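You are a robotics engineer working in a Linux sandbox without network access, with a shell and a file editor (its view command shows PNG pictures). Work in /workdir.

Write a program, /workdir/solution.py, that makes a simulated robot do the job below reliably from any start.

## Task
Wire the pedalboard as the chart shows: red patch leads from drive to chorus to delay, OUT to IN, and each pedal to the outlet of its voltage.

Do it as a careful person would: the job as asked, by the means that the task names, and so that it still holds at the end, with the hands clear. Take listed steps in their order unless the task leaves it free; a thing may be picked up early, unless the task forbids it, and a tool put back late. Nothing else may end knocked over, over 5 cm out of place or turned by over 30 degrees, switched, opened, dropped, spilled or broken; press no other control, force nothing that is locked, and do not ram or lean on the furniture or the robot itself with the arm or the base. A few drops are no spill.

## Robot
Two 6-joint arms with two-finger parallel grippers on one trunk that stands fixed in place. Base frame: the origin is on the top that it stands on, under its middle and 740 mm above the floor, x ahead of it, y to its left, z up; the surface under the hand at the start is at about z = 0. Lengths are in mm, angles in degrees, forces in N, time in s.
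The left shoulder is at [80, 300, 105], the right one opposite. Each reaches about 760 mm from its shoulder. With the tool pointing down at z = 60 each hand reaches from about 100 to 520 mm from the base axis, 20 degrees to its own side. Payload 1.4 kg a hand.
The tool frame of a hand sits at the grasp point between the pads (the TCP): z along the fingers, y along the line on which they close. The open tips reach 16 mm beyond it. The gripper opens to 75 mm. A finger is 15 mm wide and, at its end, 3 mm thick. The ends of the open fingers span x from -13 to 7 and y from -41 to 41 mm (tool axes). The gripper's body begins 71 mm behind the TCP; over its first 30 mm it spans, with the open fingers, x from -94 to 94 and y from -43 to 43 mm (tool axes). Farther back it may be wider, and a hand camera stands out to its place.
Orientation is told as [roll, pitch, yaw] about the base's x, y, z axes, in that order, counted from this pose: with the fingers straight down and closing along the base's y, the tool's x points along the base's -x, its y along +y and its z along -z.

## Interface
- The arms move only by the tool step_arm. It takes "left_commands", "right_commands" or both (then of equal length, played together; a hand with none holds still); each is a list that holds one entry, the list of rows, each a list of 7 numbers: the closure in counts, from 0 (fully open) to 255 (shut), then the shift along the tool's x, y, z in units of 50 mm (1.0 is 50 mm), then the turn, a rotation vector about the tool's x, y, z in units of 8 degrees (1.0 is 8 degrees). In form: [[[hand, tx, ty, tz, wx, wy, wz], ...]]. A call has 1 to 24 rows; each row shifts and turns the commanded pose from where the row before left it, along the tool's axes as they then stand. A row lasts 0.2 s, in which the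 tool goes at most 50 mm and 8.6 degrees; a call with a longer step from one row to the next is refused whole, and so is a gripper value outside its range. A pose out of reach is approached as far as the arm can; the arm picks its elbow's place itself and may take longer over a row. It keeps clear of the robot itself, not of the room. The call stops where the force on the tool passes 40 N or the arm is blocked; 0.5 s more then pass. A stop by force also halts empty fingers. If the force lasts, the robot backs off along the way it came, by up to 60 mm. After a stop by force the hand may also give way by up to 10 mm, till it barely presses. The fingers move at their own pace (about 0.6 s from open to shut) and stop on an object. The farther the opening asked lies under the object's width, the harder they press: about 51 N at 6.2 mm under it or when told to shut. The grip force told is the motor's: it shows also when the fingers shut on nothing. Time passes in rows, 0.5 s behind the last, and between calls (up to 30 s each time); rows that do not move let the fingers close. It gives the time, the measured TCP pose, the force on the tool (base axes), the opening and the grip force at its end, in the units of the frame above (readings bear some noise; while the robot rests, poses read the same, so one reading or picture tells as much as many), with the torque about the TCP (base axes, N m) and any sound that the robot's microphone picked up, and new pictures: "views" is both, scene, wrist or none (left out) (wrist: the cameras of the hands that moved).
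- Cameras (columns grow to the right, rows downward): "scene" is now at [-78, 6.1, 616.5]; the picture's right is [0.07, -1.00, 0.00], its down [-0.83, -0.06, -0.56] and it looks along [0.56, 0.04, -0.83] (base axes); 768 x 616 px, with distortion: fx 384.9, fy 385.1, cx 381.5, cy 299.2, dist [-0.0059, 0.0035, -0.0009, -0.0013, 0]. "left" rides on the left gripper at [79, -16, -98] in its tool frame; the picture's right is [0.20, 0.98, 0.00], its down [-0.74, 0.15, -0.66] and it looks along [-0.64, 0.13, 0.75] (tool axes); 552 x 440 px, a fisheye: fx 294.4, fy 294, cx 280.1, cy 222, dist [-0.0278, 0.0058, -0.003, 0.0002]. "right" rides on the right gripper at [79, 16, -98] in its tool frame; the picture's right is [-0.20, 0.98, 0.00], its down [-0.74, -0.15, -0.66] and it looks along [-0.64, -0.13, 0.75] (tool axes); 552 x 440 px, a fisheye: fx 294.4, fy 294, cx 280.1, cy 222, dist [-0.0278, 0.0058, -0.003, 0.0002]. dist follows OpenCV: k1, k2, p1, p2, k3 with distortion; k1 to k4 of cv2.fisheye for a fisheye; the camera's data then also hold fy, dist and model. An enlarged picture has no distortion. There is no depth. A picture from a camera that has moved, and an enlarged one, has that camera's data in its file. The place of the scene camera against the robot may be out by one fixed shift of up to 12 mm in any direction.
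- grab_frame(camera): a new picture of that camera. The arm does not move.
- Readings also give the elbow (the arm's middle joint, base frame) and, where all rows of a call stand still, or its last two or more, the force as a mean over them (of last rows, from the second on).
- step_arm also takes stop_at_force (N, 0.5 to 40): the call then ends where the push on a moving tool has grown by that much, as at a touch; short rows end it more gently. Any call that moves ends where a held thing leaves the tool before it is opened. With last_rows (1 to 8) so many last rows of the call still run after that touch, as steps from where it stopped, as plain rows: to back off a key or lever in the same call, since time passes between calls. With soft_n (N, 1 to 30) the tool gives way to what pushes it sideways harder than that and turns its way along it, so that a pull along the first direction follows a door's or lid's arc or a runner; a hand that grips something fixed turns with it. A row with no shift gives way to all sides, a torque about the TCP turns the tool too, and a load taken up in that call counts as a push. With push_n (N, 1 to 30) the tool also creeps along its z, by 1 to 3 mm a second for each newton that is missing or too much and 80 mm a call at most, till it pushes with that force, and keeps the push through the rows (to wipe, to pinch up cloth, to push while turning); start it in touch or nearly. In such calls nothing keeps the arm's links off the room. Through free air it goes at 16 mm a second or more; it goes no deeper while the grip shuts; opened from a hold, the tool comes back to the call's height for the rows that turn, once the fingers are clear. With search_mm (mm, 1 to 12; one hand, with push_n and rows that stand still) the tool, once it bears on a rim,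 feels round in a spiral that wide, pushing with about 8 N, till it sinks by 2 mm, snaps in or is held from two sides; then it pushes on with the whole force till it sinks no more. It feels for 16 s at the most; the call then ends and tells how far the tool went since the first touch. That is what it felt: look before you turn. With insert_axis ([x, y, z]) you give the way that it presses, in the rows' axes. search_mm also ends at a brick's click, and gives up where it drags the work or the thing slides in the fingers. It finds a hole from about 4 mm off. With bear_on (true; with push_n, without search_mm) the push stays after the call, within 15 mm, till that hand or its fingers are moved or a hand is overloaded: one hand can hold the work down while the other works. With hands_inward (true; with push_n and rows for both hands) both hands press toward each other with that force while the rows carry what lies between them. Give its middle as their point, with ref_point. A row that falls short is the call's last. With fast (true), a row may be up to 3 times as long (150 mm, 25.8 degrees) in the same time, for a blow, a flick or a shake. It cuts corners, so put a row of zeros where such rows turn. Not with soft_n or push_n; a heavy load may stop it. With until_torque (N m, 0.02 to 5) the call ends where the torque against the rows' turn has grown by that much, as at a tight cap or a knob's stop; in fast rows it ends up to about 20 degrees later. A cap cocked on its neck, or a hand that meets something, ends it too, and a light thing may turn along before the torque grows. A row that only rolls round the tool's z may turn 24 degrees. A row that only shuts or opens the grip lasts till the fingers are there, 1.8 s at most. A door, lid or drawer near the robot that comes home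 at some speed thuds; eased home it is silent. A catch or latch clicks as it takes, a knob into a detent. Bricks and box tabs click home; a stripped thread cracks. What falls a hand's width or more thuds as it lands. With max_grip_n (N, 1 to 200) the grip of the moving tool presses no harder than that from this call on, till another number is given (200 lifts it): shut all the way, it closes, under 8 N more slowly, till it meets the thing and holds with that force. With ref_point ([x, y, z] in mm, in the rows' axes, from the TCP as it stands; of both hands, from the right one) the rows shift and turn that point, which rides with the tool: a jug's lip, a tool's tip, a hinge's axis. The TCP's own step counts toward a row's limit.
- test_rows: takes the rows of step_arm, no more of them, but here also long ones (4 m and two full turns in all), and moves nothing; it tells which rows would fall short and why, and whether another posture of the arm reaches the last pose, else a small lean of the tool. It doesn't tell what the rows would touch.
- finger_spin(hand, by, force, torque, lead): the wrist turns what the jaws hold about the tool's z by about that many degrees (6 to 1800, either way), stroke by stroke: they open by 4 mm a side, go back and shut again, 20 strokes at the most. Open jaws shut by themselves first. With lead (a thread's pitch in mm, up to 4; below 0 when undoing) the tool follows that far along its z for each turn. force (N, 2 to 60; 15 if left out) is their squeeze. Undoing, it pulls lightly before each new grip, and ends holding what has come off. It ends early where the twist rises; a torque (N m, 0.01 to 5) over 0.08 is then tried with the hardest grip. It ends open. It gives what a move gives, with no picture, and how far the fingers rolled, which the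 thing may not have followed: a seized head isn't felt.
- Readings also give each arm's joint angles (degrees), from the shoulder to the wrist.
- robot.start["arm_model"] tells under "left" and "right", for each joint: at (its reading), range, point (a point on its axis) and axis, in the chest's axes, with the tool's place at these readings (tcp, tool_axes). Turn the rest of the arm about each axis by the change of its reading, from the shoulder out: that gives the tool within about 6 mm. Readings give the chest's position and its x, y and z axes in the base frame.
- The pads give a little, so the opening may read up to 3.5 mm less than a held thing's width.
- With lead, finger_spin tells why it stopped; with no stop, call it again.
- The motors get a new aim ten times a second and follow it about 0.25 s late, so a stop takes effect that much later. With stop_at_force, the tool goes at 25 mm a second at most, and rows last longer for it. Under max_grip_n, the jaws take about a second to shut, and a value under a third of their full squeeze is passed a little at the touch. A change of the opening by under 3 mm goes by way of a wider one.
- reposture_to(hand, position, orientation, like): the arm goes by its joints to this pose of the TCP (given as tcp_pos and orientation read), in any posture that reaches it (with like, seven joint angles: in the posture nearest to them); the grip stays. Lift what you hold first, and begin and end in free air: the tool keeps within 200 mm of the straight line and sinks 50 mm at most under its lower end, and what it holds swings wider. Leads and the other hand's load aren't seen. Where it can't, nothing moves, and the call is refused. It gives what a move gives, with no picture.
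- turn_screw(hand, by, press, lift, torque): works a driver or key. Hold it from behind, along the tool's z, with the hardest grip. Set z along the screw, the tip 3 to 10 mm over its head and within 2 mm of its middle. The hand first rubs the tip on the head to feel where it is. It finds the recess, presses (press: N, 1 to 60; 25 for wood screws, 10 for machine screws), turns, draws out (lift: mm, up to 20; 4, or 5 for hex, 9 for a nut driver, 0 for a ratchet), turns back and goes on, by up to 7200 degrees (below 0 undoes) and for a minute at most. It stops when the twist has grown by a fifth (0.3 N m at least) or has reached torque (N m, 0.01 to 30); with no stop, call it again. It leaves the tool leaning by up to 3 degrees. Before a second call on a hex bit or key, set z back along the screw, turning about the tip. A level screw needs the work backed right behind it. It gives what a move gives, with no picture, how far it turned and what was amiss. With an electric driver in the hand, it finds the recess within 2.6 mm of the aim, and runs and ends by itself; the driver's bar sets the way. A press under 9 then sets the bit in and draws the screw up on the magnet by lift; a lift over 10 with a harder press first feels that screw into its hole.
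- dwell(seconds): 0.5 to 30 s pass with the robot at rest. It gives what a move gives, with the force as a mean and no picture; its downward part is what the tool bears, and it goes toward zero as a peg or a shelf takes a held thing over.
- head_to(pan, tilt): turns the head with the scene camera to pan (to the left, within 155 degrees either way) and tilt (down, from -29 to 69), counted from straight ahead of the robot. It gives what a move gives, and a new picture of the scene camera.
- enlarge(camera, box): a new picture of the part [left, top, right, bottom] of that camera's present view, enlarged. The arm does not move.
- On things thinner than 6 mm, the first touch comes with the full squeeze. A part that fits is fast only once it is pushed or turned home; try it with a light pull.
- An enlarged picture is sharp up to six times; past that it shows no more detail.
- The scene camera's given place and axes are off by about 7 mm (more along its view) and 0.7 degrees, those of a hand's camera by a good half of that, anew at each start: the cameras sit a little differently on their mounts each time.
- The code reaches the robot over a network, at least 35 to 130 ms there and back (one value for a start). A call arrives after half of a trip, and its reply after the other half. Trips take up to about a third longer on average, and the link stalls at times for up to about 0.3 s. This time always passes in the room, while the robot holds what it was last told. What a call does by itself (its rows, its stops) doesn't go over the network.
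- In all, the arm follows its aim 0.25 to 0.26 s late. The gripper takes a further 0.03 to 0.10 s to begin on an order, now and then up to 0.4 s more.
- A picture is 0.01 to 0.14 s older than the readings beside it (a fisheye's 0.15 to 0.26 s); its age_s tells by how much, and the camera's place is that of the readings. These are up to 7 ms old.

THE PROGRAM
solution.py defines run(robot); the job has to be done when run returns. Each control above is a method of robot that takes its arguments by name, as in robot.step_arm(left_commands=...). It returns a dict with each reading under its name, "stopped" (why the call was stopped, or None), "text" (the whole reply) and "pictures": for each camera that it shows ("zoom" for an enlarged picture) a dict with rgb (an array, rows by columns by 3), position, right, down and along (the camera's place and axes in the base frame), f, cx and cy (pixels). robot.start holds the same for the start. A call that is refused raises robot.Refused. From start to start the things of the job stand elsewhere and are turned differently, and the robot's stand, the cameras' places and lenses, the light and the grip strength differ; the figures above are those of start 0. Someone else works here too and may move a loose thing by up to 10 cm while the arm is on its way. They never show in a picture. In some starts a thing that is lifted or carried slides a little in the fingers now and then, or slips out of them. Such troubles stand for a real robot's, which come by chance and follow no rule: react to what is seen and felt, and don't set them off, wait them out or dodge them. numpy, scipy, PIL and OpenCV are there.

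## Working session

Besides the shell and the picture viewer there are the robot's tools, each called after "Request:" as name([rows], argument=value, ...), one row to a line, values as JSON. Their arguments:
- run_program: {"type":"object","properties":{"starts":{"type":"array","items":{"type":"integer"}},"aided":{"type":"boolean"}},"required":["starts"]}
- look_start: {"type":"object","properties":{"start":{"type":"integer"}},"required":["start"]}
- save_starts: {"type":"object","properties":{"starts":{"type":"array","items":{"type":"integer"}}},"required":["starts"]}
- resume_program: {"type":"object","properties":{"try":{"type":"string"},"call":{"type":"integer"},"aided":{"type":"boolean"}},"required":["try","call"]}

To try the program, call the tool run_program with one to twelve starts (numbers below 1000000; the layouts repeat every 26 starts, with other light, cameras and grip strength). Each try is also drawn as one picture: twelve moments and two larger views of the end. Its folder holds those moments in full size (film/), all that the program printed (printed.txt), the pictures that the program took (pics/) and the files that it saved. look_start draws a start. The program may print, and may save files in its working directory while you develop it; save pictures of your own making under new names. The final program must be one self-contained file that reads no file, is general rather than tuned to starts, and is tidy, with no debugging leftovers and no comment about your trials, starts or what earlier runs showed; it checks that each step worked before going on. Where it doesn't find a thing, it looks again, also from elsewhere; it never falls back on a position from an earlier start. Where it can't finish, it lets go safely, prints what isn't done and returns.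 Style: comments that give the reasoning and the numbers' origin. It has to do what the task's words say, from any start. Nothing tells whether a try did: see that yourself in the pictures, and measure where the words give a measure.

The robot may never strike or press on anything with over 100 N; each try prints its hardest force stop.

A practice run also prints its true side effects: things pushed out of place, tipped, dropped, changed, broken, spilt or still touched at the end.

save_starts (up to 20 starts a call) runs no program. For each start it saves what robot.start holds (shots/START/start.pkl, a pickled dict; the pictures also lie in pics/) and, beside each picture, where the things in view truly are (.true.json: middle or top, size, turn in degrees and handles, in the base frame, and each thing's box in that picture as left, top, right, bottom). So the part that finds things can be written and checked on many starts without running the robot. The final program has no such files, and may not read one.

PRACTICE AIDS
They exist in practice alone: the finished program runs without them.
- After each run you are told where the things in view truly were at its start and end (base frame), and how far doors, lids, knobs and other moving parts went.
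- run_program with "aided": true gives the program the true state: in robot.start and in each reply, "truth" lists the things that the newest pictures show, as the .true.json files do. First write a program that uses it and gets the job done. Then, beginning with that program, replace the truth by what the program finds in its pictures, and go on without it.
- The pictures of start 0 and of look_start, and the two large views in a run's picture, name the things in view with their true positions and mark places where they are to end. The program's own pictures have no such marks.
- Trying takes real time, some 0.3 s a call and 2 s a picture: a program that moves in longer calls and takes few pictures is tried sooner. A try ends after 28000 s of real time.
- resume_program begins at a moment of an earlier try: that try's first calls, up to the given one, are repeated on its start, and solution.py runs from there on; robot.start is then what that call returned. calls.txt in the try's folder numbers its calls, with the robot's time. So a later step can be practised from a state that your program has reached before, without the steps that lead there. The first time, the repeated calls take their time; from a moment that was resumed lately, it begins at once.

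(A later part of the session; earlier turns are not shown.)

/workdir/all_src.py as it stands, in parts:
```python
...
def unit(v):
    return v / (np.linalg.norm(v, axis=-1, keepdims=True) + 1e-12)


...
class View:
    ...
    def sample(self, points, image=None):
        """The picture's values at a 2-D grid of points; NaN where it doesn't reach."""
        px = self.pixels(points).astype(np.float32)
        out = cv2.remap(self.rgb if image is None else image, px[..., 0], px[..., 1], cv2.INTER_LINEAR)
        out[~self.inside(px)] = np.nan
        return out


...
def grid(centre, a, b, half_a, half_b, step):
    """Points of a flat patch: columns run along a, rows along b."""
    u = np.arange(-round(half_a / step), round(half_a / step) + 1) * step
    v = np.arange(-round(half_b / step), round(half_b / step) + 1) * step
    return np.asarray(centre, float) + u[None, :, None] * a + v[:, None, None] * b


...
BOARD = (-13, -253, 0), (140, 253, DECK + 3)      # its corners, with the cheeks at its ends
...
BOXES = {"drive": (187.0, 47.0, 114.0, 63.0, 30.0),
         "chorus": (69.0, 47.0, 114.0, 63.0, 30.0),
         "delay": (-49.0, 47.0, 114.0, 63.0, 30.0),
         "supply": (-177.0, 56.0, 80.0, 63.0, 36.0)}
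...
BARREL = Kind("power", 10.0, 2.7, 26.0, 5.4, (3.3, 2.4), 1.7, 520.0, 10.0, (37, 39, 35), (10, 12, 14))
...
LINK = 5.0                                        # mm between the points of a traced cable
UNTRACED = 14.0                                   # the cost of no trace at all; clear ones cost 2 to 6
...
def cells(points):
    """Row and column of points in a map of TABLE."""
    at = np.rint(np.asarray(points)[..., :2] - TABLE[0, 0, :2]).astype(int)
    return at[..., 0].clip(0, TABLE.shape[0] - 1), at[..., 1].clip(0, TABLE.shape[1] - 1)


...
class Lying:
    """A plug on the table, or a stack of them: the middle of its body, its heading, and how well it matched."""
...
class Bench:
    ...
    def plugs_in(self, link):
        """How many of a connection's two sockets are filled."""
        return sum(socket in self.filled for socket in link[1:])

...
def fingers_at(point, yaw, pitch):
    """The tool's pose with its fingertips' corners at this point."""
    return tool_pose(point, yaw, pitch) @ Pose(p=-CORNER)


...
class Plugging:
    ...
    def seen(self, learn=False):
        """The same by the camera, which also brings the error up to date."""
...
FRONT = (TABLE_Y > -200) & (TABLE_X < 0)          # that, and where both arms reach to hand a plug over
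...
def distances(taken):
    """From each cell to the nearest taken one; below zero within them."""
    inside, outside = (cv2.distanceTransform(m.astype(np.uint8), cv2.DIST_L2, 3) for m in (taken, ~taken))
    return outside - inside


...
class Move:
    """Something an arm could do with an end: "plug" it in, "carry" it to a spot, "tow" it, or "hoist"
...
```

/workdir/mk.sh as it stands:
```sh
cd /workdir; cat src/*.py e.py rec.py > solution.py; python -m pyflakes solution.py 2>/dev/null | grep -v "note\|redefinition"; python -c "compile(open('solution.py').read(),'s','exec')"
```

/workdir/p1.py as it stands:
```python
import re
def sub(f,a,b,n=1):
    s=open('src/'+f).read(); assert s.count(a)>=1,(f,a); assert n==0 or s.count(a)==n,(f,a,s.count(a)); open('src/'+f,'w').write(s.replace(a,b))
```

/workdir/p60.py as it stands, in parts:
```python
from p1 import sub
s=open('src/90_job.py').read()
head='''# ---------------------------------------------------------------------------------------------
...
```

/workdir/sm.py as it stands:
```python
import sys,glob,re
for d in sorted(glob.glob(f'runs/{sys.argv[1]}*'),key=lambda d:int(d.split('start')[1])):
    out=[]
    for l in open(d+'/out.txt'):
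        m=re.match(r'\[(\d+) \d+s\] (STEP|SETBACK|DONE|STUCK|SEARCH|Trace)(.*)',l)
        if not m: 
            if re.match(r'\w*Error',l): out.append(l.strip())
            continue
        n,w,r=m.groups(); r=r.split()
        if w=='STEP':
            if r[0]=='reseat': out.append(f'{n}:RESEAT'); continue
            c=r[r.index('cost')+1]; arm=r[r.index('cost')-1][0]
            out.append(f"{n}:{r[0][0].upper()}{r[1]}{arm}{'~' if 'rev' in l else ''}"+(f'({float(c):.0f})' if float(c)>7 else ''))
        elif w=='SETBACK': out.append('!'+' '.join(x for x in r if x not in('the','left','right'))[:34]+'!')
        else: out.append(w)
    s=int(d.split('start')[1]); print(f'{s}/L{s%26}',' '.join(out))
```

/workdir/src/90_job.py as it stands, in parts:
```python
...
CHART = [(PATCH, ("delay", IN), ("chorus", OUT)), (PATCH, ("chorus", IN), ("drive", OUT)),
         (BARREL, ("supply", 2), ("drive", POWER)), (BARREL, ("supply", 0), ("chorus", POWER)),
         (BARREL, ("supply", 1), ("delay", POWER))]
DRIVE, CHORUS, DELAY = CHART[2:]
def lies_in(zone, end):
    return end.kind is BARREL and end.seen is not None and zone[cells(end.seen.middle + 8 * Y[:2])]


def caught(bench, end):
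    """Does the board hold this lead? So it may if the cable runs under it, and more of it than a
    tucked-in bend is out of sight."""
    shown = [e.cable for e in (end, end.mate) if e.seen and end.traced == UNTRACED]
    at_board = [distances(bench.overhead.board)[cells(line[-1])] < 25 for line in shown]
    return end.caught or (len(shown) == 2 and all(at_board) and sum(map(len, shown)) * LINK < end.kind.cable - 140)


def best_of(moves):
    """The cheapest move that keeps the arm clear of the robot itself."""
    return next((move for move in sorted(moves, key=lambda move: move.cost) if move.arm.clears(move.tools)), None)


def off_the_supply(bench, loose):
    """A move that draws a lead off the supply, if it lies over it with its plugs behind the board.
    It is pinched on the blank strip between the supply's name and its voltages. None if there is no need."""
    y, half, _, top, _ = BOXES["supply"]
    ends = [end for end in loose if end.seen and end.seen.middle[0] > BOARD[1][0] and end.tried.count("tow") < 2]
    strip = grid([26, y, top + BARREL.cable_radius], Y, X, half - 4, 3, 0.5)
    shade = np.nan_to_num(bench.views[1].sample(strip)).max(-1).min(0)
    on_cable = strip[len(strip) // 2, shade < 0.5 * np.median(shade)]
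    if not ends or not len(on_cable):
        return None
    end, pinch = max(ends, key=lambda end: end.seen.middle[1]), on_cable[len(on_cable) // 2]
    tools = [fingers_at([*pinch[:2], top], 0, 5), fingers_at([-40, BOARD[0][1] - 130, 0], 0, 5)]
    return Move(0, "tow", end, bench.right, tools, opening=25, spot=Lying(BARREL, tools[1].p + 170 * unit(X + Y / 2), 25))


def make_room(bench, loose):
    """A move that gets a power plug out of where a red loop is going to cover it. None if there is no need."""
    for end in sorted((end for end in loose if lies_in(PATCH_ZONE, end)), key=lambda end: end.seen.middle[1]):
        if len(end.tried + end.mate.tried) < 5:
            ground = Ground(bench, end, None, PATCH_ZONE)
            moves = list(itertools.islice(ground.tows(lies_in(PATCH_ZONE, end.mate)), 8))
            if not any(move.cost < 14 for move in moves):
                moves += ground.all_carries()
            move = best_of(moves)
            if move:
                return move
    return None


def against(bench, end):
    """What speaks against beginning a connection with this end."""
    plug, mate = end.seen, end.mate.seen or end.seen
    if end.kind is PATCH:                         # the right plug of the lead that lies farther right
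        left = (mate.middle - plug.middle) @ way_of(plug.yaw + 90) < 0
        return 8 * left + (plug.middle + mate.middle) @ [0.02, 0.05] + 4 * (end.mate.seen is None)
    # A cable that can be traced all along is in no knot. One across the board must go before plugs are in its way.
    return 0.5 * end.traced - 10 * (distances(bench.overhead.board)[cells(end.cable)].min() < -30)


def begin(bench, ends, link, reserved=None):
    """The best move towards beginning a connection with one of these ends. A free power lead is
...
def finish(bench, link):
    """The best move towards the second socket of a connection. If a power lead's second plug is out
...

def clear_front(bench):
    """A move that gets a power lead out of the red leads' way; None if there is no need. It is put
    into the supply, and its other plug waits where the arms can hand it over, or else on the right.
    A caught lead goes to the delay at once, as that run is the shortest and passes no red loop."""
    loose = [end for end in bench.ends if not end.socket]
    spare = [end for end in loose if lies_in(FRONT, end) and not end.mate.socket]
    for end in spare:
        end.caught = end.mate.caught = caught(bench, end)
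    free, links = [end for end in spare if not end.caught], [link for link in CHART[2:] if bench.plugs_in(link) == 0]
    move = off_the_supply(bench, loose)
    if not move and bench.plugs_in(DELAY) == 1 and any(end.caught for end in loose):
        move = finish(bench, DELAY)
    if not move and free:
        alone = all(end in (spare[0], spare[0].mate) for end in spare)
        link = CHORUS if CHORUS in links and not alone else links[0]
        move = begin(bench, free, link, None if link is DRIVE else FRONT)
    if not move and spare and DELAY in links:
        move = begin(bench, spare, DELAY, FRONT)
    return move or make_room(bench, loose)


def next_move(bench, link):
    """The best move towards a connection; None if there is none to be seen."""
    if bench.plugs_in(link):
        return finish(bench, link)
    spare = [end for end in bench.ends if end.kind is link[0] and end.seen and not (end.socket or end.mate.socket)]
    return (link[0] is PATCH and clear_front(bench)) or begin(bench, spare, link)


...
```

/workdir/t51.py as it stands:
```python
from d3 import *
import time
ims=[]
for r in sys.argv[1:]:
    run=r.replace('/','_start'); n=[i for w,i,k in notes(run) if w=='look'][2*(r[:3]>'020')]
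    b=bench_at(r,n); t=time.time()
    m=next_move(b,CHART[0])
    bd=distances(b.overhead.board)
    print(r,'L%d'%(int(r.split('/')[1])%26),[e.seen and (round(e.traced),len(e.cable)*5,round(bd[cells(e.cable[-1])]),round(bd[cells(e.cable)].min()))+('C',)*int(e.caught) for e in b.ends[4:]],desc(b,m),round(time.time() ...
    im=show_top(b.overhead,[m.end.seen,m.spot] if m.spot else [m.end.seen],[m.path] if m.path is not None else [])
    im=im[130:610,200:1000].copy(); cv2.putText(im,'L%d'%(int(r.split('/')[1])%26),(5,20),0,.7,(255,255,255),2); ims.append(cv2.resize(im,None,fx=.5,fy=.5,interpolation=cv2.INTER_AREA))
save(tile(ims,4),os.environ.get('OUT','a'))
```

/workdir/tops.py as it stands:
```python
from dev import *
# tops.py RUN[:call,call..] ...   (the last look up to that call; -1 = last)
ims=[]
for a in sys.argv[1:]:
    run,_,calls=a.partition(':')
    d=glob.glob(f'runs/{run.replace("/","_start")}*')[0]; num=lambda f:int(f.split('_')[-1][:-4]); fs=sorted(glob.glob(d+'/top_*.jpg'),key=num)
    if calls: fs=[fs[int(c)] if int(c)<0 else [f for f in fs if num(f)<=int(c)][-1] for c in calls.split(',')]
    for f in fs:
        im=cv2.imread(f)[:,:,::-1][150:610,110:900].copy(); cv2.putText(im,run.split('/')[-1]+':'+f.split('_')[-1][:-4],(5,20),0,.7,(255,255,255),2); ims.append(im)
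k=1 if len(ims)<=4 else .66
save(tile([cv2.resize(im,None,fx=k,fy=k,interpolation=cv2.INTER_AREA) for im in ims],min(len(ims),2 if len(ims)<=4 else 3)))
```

View /workdir/v/a.png

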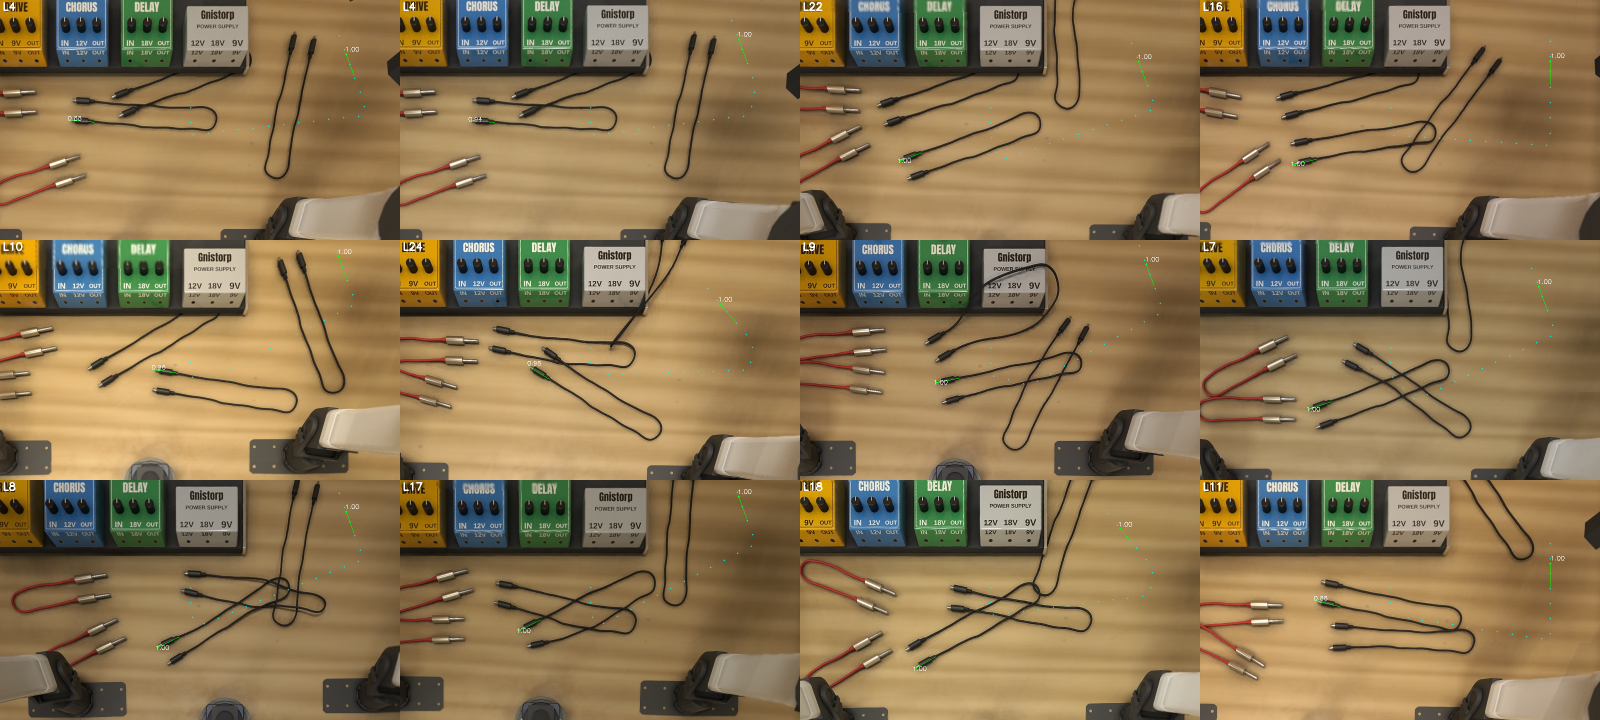

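```bash
cd /workdir && cat > p61.py <<'EOF'
from p1 import sub
s=open('src/90_job.py').read()
a=s.index('def caught'); b=s.index('def best_of')
s=s[:a]+'''def runs_to_board(bench, end):
    """Does a cable of this lead reach the board within half its length?"""
    edge = distances(bench.overhead.board)
    return any(edge[cells(e.cable[:int(e.kind.cable / 2 / LINK)])].min() < 4 for e in (end, end.mate) if e.seen)


def on_the_supply(bench):
    """Where a cable lies across the blank strip between the supply's name and its voltages, if one does."""
    y, half, _, top, _ = BOXES["supply"]
    strip = grid([26, y, top + BARREL.cable_radius], Y, X, half - 4, 3, 0.5)
    shade = np.nan_to_num(bench.views[1].sample(strip)).max(-1).min(0)
    return strip[len(strip) // 2, shade < 0.5 * np.median(shade)]


'''+s[b:]
a=s.index('def off_the_supply'); b=s.index('def make_room')
s=s[:a]+'''def off_the_supply(bench, loose):
    """A move that draws a lead off the supply, if it lies over it with its plugs behind the board.
    None if there is no need."""
    ends = [end for end in loose if end.seen and end.seen.middle[0] > BOARD[1][0] and end.tried.count("tow") < 2]
    on_cable = on_the_supply(bench)
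    if not ends or not len(on_cable):
        return None
    end, pinch = max(ends, key=lambda end: end.seen.middle[1]), on_cable[len(on_cable) // 2]
    tools = [fingers_at(pinch - BARREL.cable_radius * Z, 0, 5), fingers_at([-40, BOARD[0][1] - 130, 0], 0, 5)]
    return Move(0, "tow", end, bench.right, tools, opening=25, spot=Lying(BARREL, tools[1].p + 170 * unit(X + Y / 2), 25))


'''+s[b:]
a=s.index('def clear_front'); b=s.index('def next_move')
s=s[:a]+'''def clear_front(bench):
    """A move that gets a power lead out of the red leads' way; None if there is no need. It is put
    into the supply, and its other plug waits where the arms can hand it over, or else on the right.
    A lead that is lost from sight under the board may be caught there. It goes to the delay at
    once, as that run is the shortest and passes no red loop."""
    loose = [end for end in bench.ends if not end.socket]
    spare = [end for end in loose if lies_in(FRONT, end) and not end.mate.socket]
    links = [link for link in CHART[2:] if not bench.plugs_in(link)]
    at_board = [end for end in spare if runs_to_board(bench, end)]
    draped = at_board if len(on_the_supply(bench)) else []
    caught = [end for end in spare if end.caught or (end in at_board and not draped and end.traced == UNTRACED)]
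    free = [end for end in draped or spare if end not in caught]
    move = off_the_supply(bench, loose)
    if not move and bench.plugs_in(DELAY) == 1 and any(end.caught and end.mate.socket for end in loose):
        move = finish(bench, DELAY)
    if not move and free:
        alone = all(end in (spare[0], spare[0].mate) for end in spare)
        link = CHORUS if CHORUS in links and not alone else links[0]
        move = begin(bench, free, link, None if link is DRIVE else FRONT)
    if not move and caught and DELAY in links:
        for end in caught:
            end.caught = end.mate.caught = True
        move = begin(bench, caught, DELAY)
    return move or make_room(bench, loose)


'''+s[b:]
s=s.replace('''    # A cable that can be traced all along is in no knot. One across the board must go before plugs are in its way.
    return 0.5 * end.traced - 10 * (distances(bench.overhead.board)[cells(end.cable)].min() < -30)
''','''    return 0.5 * end.traced                       # a cable that can be traced all along is in no knot
''').replace('def against(bench, end)','def against(end)').replace('against(bench, end)','against(end)')
open('src/90_job.py','w').write(s)
EOF
PYTHONPATH=. python p61.py; sh mk.sh; sed -i "s/+('C',)\*int(e.caught)/+('B',)*int(runs_to_board(b,e))/" t51.py;  python t51.py 019/108 023/134 021/126 020/120 023/140 023/139 019/113 021/133 | cut -c1-260
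```

```text
019/108 L4 [(3, 525, 73, 65), (3, 525, 111, 65), (14, 40, 2, 2, 'B'), (14, 470, 74, 42, 'B'), (3, 520, 35, 35), (3, 520, 74, 35)] ('hoist', 8, [-92.0, 75.0], 84, 'r', 1.5, ('supply', 0), ([20.0, -460.0], 20), '') 0.9
023/134 L4 [(3, 515, 38, 37), (3, 515, 74, 37), (3, 525, 73, 65), (3, 525, 110, 65), (14, 40, 2, 2, 'B'), (14, 470, 74, 42, 'B')] ('hoist', 4, [-93.0, 74.0], 87, 'r', 1.4, ('supply', 0), ([50.0, -445.0], 20), '') 0.8
021/126 L22 [(3, 530, 30, 10), (3, 530, 60, 10), (2, 520, 168, 56), (2, 520, 133, 56), (14, 220, 1, 1, 'B'), (14, 100, 1, 1, 'B')] ('hoist', 6, [-163.0, 18.0], 110, 'r', 1.2, ('supply', 0), ([5.0, -445.0], 20), '') 1.5
020/120 L16 [(14, 230, 1, 1, 'B'), (14, 80, 1, 1, 'B'), (2, 520, 108, 74), (2, 520, 145, 74), (3, 530, 38, 20), (3, 530, 71, 20)] ('hoist', 6, [-174.0, 29.0], 103, 'r', 1.2, ('supply', 0), ([5.0, -460.0], 0), '') 0.9
023/140 L10 [(14, 140, 1, 1, 'B'), (14, 205, 2, 2, 'B'), (3, 520, 136, 96), (3, 520, 96, 96), (3, 525, 103, 67), (3, 525, 67, 67)] ('hoist', 6, [-113.0, -92.0], 80, 'r', 1.5, ('supply', 0), ([95.0, -445.0], 20), '') 1.4
023/139 L9 [(3, 520, 104, 69), (3, 520, 140, 69), (14, 305, 2, -11, 'B'), (14, 495, 29, -87, 'B'), (2, 525, 32, 32), (2, 525, 77, 32)] ('hoist', 6, [-82.0, -49.0], 121, 'r', 9.1, ('supply', 0), ([80.0, -460.0], 20), '') 1.9
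019/113 L9 [(3, 525, 32, 32), (3, 525, 78, 32), (14, 495, 29, -85, 'B'), (14, 305, 3, -10, 'B'), (3, 520, 141, 69), (3, 520, 104, 69)] ('hoist', 7, [-82.0, -49.0], 119, 'r', 9.1, ('supply', 0), ([80.0, -445.0], 20), '') 1.8
021/133 L3 [(14, 60, 1, 1, 'B'), (14, 40, 8, 8, 'B'), (3, 515, 151, 113), (3, 515, 113, 113), (3, 520, 11, 6), (3, 520, 51, 6)] ('tow', 5, [227.0, -247.0], -22, 'r', 0.0, None, ([117.0, -307.0], 25), ([26.0, -192.0], [-40.0, -383.0])) 0.1
```

Request:
run_program(starts=[142,143])

```text
start 142: the program ran to its end; ended at 714 s after 558 calls; force stops 0; side effects: none; picture: runs/028_start142/film.png
truly, at the start (base frame, mm): red patch lead middle [224.0, 301.0, 7.0]; patch plug middle [243.0, 200.0, 7.0], turned 14.0 degrees; patch plug middle [204.0, 207.0, 9.0], turned 10.0 degrees; red patch lead middle [310.0, 304.0, 3.0]; patch plug middle [361.0, 210.0, 7.0], turned -123.0 degrees; patch plug middle [323.0, 204.0, 7.0], turned 13.0 degrees; black power lead middle [306.0, -164.0, 3.0]; black power plug middle [231.0, -34.0, 6.0], turned -8.0 degrees; black power plug middle [274.0, -16.0, 6.0], turned -113.0 degrees; black power lead middle [272.0, -52.0, 3.0]; black power plug middle [268.0, 102.0, 5.0], turned -3.0 degrees; black power plug middle [309.0, 89.0, 5.0], turned -4.0 degrees; black power lead middle [375.0, -375.0, 2.0]; black power plug middle [489.0, -277.0, 6.0], turned -50.0 degrees; black power plug middle [511.0, -310.0, 6.0], turned -47.0 degrees; pedalboard middle [471.0, 53.0, 40.0], turned -90.0 degrees
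truly, at the end (base frame, mm): red patch lead middle [299.0, 61.0, 31.0]; patch plug middle [394.0, 91.0, 40.0], turned 91.0 degrees; patch plug middle [394.0, 33.0, 40.0], turned 92.0 degrees; red patch lead middle [293.0, 179.0, 26.0]; patch plug middle [394.0, 209.0, 40.0], turned -89.0 degrees; patch plug middle [394.0, 151.0, 40.0], turned 83.0 degrees; black power lead middle [255.0, -77.0, 16.0]; black power plug middle [388.0, -125.0, 40.0], turned -92.0 degrees; black power plug middle [388.0, 3.0, 40.0], turned 48.0 degrees; black power lead middle [265.0, 8.0, 22.0]; black power plug middle [388.0, 121.0, 40.0], turned 92.0 degrees; black power plug middle [387.0, -89.0, 39.0], turned -80.0 degrees; black power lead middle [286.0, 42.0, 22.0]; black power plug middle [388.0, 239.0, 40.0], turned 90.0 degrees; black power plug middle [388.0, -161.0, 40.0], turned 81.0 degrees; pedalboard middle [471.0, 53.0, 40.0], turned -90.0 degrees

start 143: the program ran to its end; ended at 595 s after 442 calls; force stops 0; side effects: none; picture: runs/028_start143/film.png
truly, at the start (base frame, mm): red patch lead middle [235.0, 212.0, 3.0]; patch plug middle [219.0, 109.0, 7.0], turned -66.0 degrees; patch plug middle [181.0, 122.0, 7.0], turned -74.0 degrees; red patch lead middle [342.0, 304.0, 3.0]; patch plug middle [340.0, 199.0, 7.0], turned -58.0 degrees; patch plug middle [301.0, 208.0, 7.0], turned -66.0 degrees; black power lead middle [274.0, -37.0, 2.0]; black power plug middle [271.0, 119.0, 6.0], turned 11.0 degrees; black power plug middle [309.0, 105.0, 6.0], turned 8.0 degrees; black power lead middle [291.0, -223.0, 3.0]; black power plug middle [276.0, -73.0, 6.0], turned -6.0 degrees; black power plug middle [317.0, -75.0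, 5.0], turned 175.0 degrees; black power lead middle [350.0, -270.0, 4.0]; black power plug middle [498.0, -244.0, 6.0], turned -71.0 degrees; black power plug middle [501.0, -284.0, 6.0], turned 91.0 degrees; pedalboard middle [463.0, 43.0, 40.0], turned -91.0 degrees
truly, at the end (base frame, mm): red patch lead middle [285.0, 56.0, 27.0]; patch plug middle [387.0, 83.0, 40.0], turned -91.0 degrees; patch plug middle [385.0, 25.0, 40.0], turned 65.0 degrees; red patch lead middle [288.0, 174.0, 26.0]; patch plug middle [390.0, 201.0, 40.0], turned -91.0 degrees; patch plug middle [388.0, 143.0, 40.0], turned 56.0 degrees; black power lead middle [277.0, 36.0, 24.0]; black power plug middle [384.0, 231.0, 40.0], turned -95.0 degrees; black power plug middle [374.0, -169.0, 40.0], turned -89.0 degrees; black power lead middle [256.0, 9.0, 23.0]; black power plug middle [381.0, 113.0, 40.0], turned 91.0 degrees; black power plug middle [376.0, -97.0, 40.0], turned -41.0 degrees; black power lead middle [241.0, -70.0, 24.0]; black power plug middle [375.0, -133.0, 41.0], turned 78.0 degrees; black power plug middle [378.0, -5.0, 41.0], turned -112.0 degrees; pedalboard middle [463.0, 43.0, 40.0], turned -91.0 degrees
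```

```bash
cd /workdir; python sm.py 028; grep -h "STEP\|SETB\|first" runs/028_start142/out.txt | cut -c1-170; grep -h " up " runs/028_start142/out.txt | head -14; python tops.py 028/142
```

```text
142/L12 45:H8r 97:T4r(8) 116:T5r(8) 133:P3l(10) 166:P2r 207:P0l(14) 240:P1l 276:H6r 322:C7r 343:P7l 373:P9r 410:T5r(9) 430:T4r(17) 449:T4r(25) !hand doesn't feel one power cable! 467:H5r(12) 518:P4r DONE
143/L13 45:H6r 95:H8r 144:P0l 181:P1r 215:P3l(14) 250:P2l 282:P9l 317:P7r 356:H4r 408:P5r DONE
[45 49s] STEP hoist 8 [-92.9  35.5] 83 right cost 1.6 ('supply', 0) ([50.0, -460.0], 20) ('pitch', 20, '')
[97 127s] STEP tow 4 [-154.4   46.6] 145 right cost 7.9 None ([-104.0, -113.0], 113) ([-93.0, -31.0], [-93.0, -211.0])
[116 152s] STEP tow 5 [-70.  -98.1] 75 right cost 8.0 None ([-85.0, -251.0], 89) ([-86.0, -159.0], [-86.0, -314.0])
[133 178s] STEP plug 3 [-194.3  166.7] -111 left cost 9.8 ('delay', 0) None ('pitch', 20, '')
[166 223s] STEP plug 2 [-60.1  46. ] 88 right cost 1.2 ('chorus', 2) None ('pitch', 20, '')
[207 278s] STEP plug 0 [-83.7 160.4] -73 left cost 13.8 ('chorus', 0) None ('pitch', 20, '')
[240 319s] STEP plug 1 [-85.7 197.7] 47 left cost 0.0 ('drive', 2) None ('pitch', 20, '')
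[276 357s] STEP hoist 6 [ 107.8 -361.3] 32 right cost 1.1 ('supply', 2) ([-130.0, -115.0], -40) ('pitch', 20, '')
[322 430s] STEP carry 7 [ -55.5 -176.2] 29 right cost 4.8 None ([-85.0, -80.0], 0) ('pitch', 20, '')
[343 453s] STEP plug 7 [-83.5 -78.4] 10 left cost 0.0 ('drive', 1) None ('pitch', 20, '')
[373 487s] STEP plug 9 [  90.9 -417.1] 26 right cost 1.4 ('chorus', 1) None ('pitch', 30, '')
[410 527s] STEP tow 5 [ -80.6 -251.1] 85 right cost 9.3 None ([-95.0, -329.0], 80) ([-90.0, -323.0], [-111.0, -400.0])
[430 551s] STEP tow 4 [ -82.1 -334.2] 65 right cost 16.9 None ([-146.0, -408.0], 37) ([-112.0, -401.0], [-202.0, -453.0])
[449 573s] STEP tow 4 [-140.  -415.3] 13 right cost 25.3 None ([-152.0, -421.0], 34) ([-210.0, -435.0], [-210.0, -465.0])
[455 586s] SETBACK the right hand doesn't feel one power cable
[467 592s] STEP hoist 5 [-155.7 -400. ] 24 right cost 12.4 ('supply', 1) ([35.0, -430.0], 20) ('pitch', 20, '')
[518 667s] STEP plug 4 [  47.4 -387.8] -33 right cost 0.0 ('delay', 1) None ('pitch', 20, '')
[55 70s]    up 130 [-0.9  0.9  4.5  0.6 -0.5 -0. ] 9.6
[56 72s]    up 169 [-1.2  0.7 -6.  -0.8  0.5  0.2] 9.6
[57 73s]    up 208 [ 1.4  2.8 -1.5  0.5 -0.4  0.1] 9.6
[58 74s]    up 247 [ 1.1  3.4  1.6  0.8 -0.5  0.4] 9.6
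[59 75s]    up 286 [ 1.   3.8  0.8  0.7 -0.6  0.4] 9.6
[60 76s]    up 325 [ 0.1  3.1  0.1  0.2 -0.5  0.4] 9.6
[61 78s]    up 365 [ 0.9  5.2 -0.9  0.1 -0.6  0.4] 9.6
[62 79s]    up 404 [ 2.1  4.6  1.4  0.4 -1.   0.3] 9.6
[63 80s]    up 443 [ 1.6  2.4  2.2  0.4 -1.   0.1] 9.6
[64 81s]    up 482 [-0.1  1.1  4.   0.5 -1.3  0.3] 9.6
[65 82s]    up 521 [ 1.6  3.6  1.4  0.3 -1.1  0.1] 9.6
[66 84s]    up 560 [-0.5  0.9  4.7  0.5 -1.5  0.2] 9.6
[286 374s]    up 130 [ 0.9  1.6  0.9 -0.2 -0.1 -0.1] 9.6
[287 376s]    up 169 [ 0.5  1.7 -1.2 -0.1  0.4  0.4] 9.6
```

View /workdir/v/a.png

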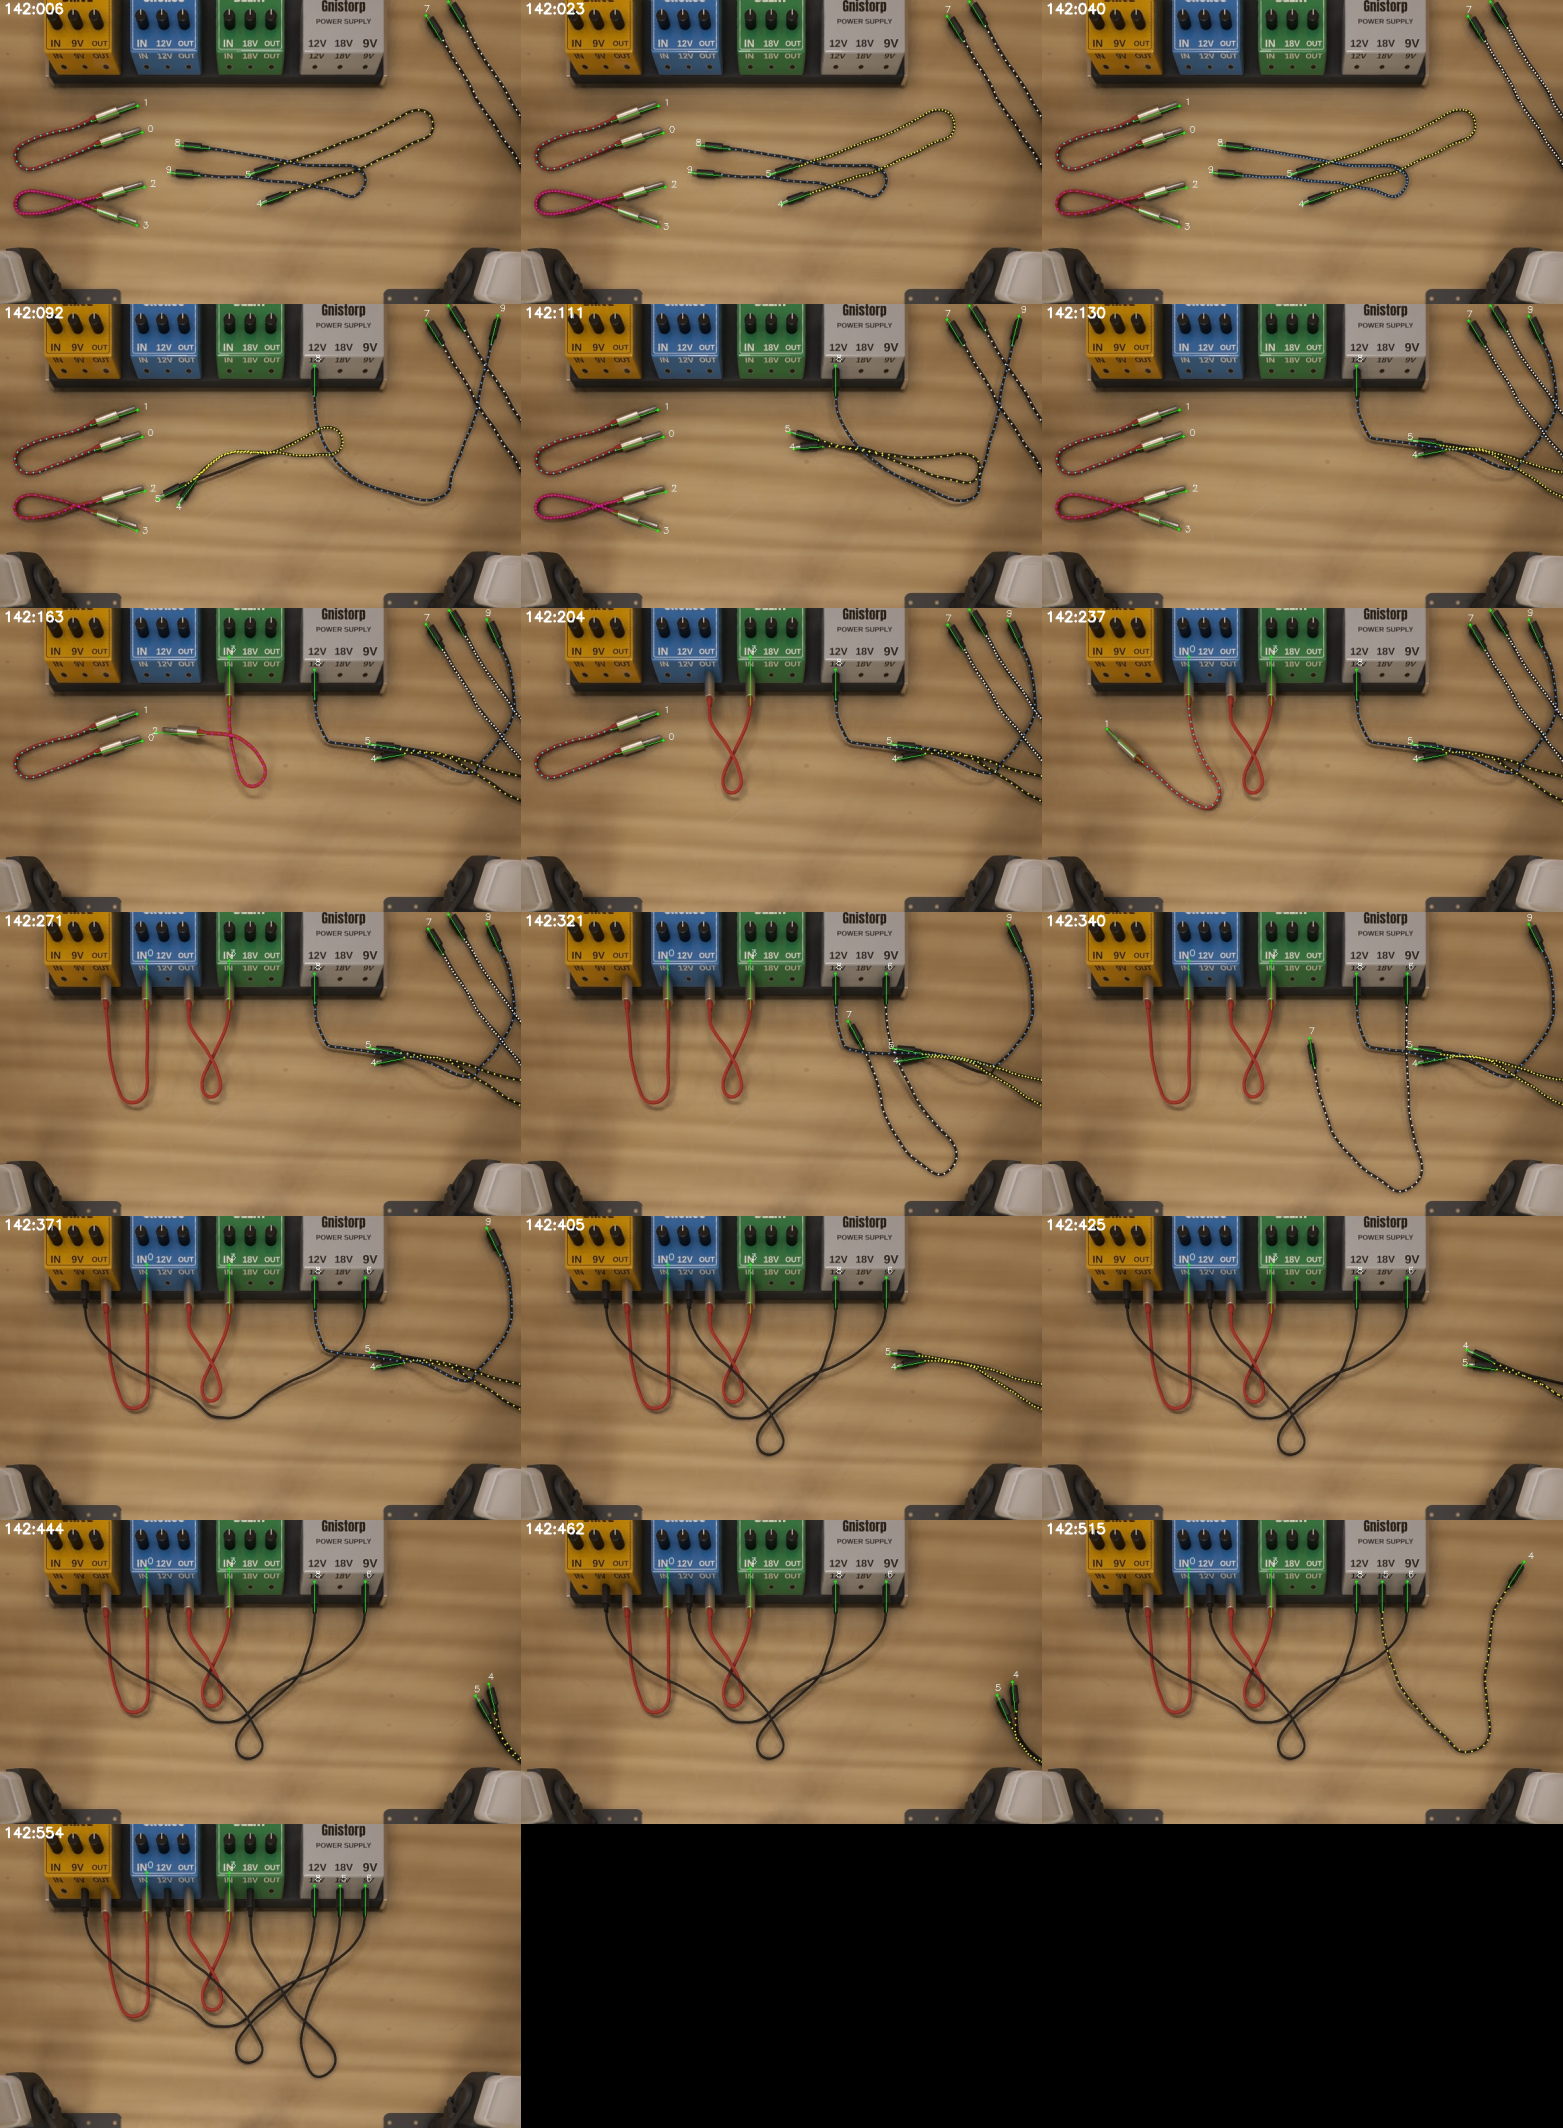

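```bash
cd /workdir && grep -h "look base" runs/028_start143/out.txt | cut -c1-30 | tr '\n' ' '; cat > e.py <<'EOF'
STEPS=5; INJECT=('028_start143',314)
_best=best_of; _n=[]
def best_of(moves):
    _n.append(1)
    return None if len(_n)==1 else _best(moves)
EOF
sh mk.sh
```

```text
[6 5s] look base [-389.5  -46. [23 29s] look base [-389.4  -4 [40 51s] look base [-389.4  -4 [90 130s] look base [-389.4  - [141 208s] look base [-389.5   [178 257s] look base [-389.5   [212 301s] look base [-389.5   [247 347s] look base [-389.5   [279 385s] look base [-389.5   [315 427s] look base [-389.5   [353 475s] look base [-389.5   [405 553s] look base [-389.5   [438 591s] look base [-389.6   
```

```bash
cd /workdir && sed -i 's/314/315/' e.py && sh mk.sh
```

```text
(no output)
```

Request:
resume_program(try="runs/028_start143", call=315)

```text
start 143: the program ran to its end; ended at 640 s after 136 calls; force stops 0; side effects: none; picture: runs/029_start143/film.png
truly, at the start (base frame, mm): red patch lead middle [235.0, 212.0, 3.0]; patch plug middle [219.0, 109.0, 7.0], turned -66.0 degrees; patch plug middle [181.0, 122.0, 7.0], turned -74.0 degrees; red patch lead middle [342.0, 304.0, 3.0]; patch plug middle [340.0, 199.0, 7.0], turned -58.0 degrees; patch plug middle [301.0, 208.0, 7.0], turned -66.0 degrees; black power lead middle [274.0, -37.0, 2.0]; black power plug middle [271.0, 119.0, 6.0], turned 11.0 degrees; black power plug middle [309.0, 105.0, 6.0], turned 8.0 degrees; black power lead middle [291.0, -223.0, 3.0]; black power plug middle [276.0, -73.0, 6.0], turned -6.0 degrees; black power plug middle [317.0, -75.0, 5.0], turned 175.0 degrees; black power lead middle [350.0, -270.0, 4.0]; black power plug middle [498.0, -244.0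, 6.0], turned -71.0 degrees; black power plug middle [501.0, -284.0, 6.0], turned 91.0 degrees; pedalboard middle [463.0, 43.0, 40.0], turned -91.0 degrees
truly, at the end (base frame, mm): red patch lead middle [285.0, 56.0, 27.0]; patch plug middle [387.0, 83.0, 40.0], turned -91.0 degrees; patch plug middle [385.0, 25.0, 40.0], turned 64.0 degrees; red patch lead middle [288.0, 174.0, 26.0]; patch plug middle [390.0, 201.0, 40.0], turned -90.0 degrees; patch plug middle [388.0, 143.0, 40.0], turned 55.0 degrees; black power lead middle [277.0, 33.0, 21.0]; black power plug middle [384.0, 231.0, 40.0], turned -94.0 degrees; black power plug middle [374.0, -169.0, 40.0], turned -91.0 degrees; black power lead middle [258.0, 12.0, 23.0]; black power plug middle [381.0, 113.0, 40.0], turned 90.0 degrees; black power plug middle [376.0, -97.0, 40.0], turned 61.0 degrees; black power lead middle [274.0, -262.0, 11.0]; black power plug middle [442.0, -366.0, 6.0], turned -109.0 degrees; black power plug middle [375.0, -133.0, 41.0], turned 79.0 degrees; pedalboard middle [463.0, 43.0, 40.0], turned -91.0 degrees
```

```bash
cd /workdir && grep -v " up \|down" runs/029_start143/out.txt | sed -n '/STEP redo/,$p' | cut -c1-190 | head -40; python tops.py 029/143:-4,-3,-2,-1
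```

```text
[48 443s] STEP redo 6 [  13.8 -146.9] 0 right cost 0.0 ('supply', 0) ([35.0, -460.0], 20) ('pitch', 20, '')
[50 449s]    sight right 11 [-0.7  0.6  0.8  0.1 -0.1  0.2]
[50 449s]    tip [ 4.6  2.1 22.7 -0.  -0.   0.3] [0.8 0.2 2.6] 21.4
[51 449s]    fit 0.45 [-1.3  0.3  0.8] [-0.   1.2 -0.6]
[54 455s]    pulled [2.6 1.2 1.5] [11.3  2.5  0.3] 
[74 499s]    sight right 13 [-1.3  0.6  0.5  0.1 -0.   0.4]
[74 499s]    tip [-29.8   0.6  30.9   0.2   0.1   0.4] [-5.  -2.9 -1.3] 9.2
[76 501s]    fit 0.57 [ 2.3  0.4 -1.6] [-0.   1.7 -0.4]
[77 501s]    sight right 5 [ 0.8  0.6  0.5 -0.  -0.1  0.5]
[77 501s]    tip [-11.7  -1.7  -4.6  -0.6   2.3  -0.4] [0.4 1.3 1.5] 9.2
[79 503s]    sight right 6 [-0.2  0.5  0.2 -0.   0.  -0.1]
[79 503s]    tip [-10.5  -1.4  -5.3  -0.1   1.   -0.5] [-4.  -2.2 -1.8] 9.2
[80 505s]    before [-3.4 -0.2  4.2]
[81 506s]    before [-3.4  1.4  1.4]
[82 507s]    before [-3.5  1.1 -1.2]
[83 508s]    before [-2.2 -1.5 -0.3]
[85 510s]    before [-5.6  2.2  2.4]
[86 512s]    touched [ 1.2 -0.3 -0.4]
[87 513s]    entered [ 4.3 -0.5  0. ]
[88 515s]    pushed 10 [13.5 -0.8  0.5] [-17.   -4.4  -1.1] snap None
[96 521s] look base [-389.5  -46.4] 1.7 [None, None, None, None, 1.0, 1.0, None, 1.0, None, None] mates 0-1:14 2-3:14 4-5:14 6-7:14 8-9:14
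[98 521s] STEP plug 7 [  86.1 -434.8] -25 right cost 0.8 ('chorus', 1) None ('pitch', 30, '')
[100 527s]    fit 0.53 [ 0.5 -1.8 -0.3] [ 0.   0.8 -0.1]
[104 532s]    round 11.2 0.1
[107 536s]    gap 9.4
[110 542s]    sight right 18 [ 2.5 -1.  -0.4 -0.4  0.5 -0.2]
[110 542s]    tip [-26.   -0.1  31.7  -0.2   0.5  -0. ] [-1.3 -2.5  0.3] 9.4
[112 544s]    fit 0.54 [-1.6 -0.  -1.2] [0.  1.1 0.6]
[113 544s]    sight right 12 [ 0.2 -0.2 -0.2 -0.4  0.4  0.1]
[113 544s]    tip [-18.3   1.9  -0.4   0.1   1.    0.9] [-0.4  0.9  1.9] 9.4
[115 546s]    sight right 13 [ 0.2 -0.2  0.1 -0.3  0.4  0.1]
[115 546s]    tip [-8.8  0.6  3.7  0.5  0.1  0.2] [-4.1 -9.2 -3.4] 9.4
[116 548s]    before [-7.1 -0.6 -0.5]
[117 549s]    before [-5.5  0.1  0.6]
[118 550s]    touched [ 1.3  0.1 -0.6]
[119 551s]    entered [ 3.7 -0.2 -0.4]
[120 553s]    pushed 10 [14.3 -1.4  0.2] [-15.8 -10.4  -1.8] snap None
[128 561s] look base [-389.5  -46.4] 1.7 [None, None, None, None, 1.0, 1.0, None, None, None, None] mates 0-1:14 2-3:14 4-5:14 6-7:14 8-9:14
[131 561s] STEP hoist 5 [  90.  -333.5] -37 right cost 3.9 ('supply', 1) ([35.0, -445.0], 20) ('pitch', 20, '')
[133 567s]    fit 0.58 [ 1.5  0.8 -1.6] [-0.   0.8 -0.7]
```

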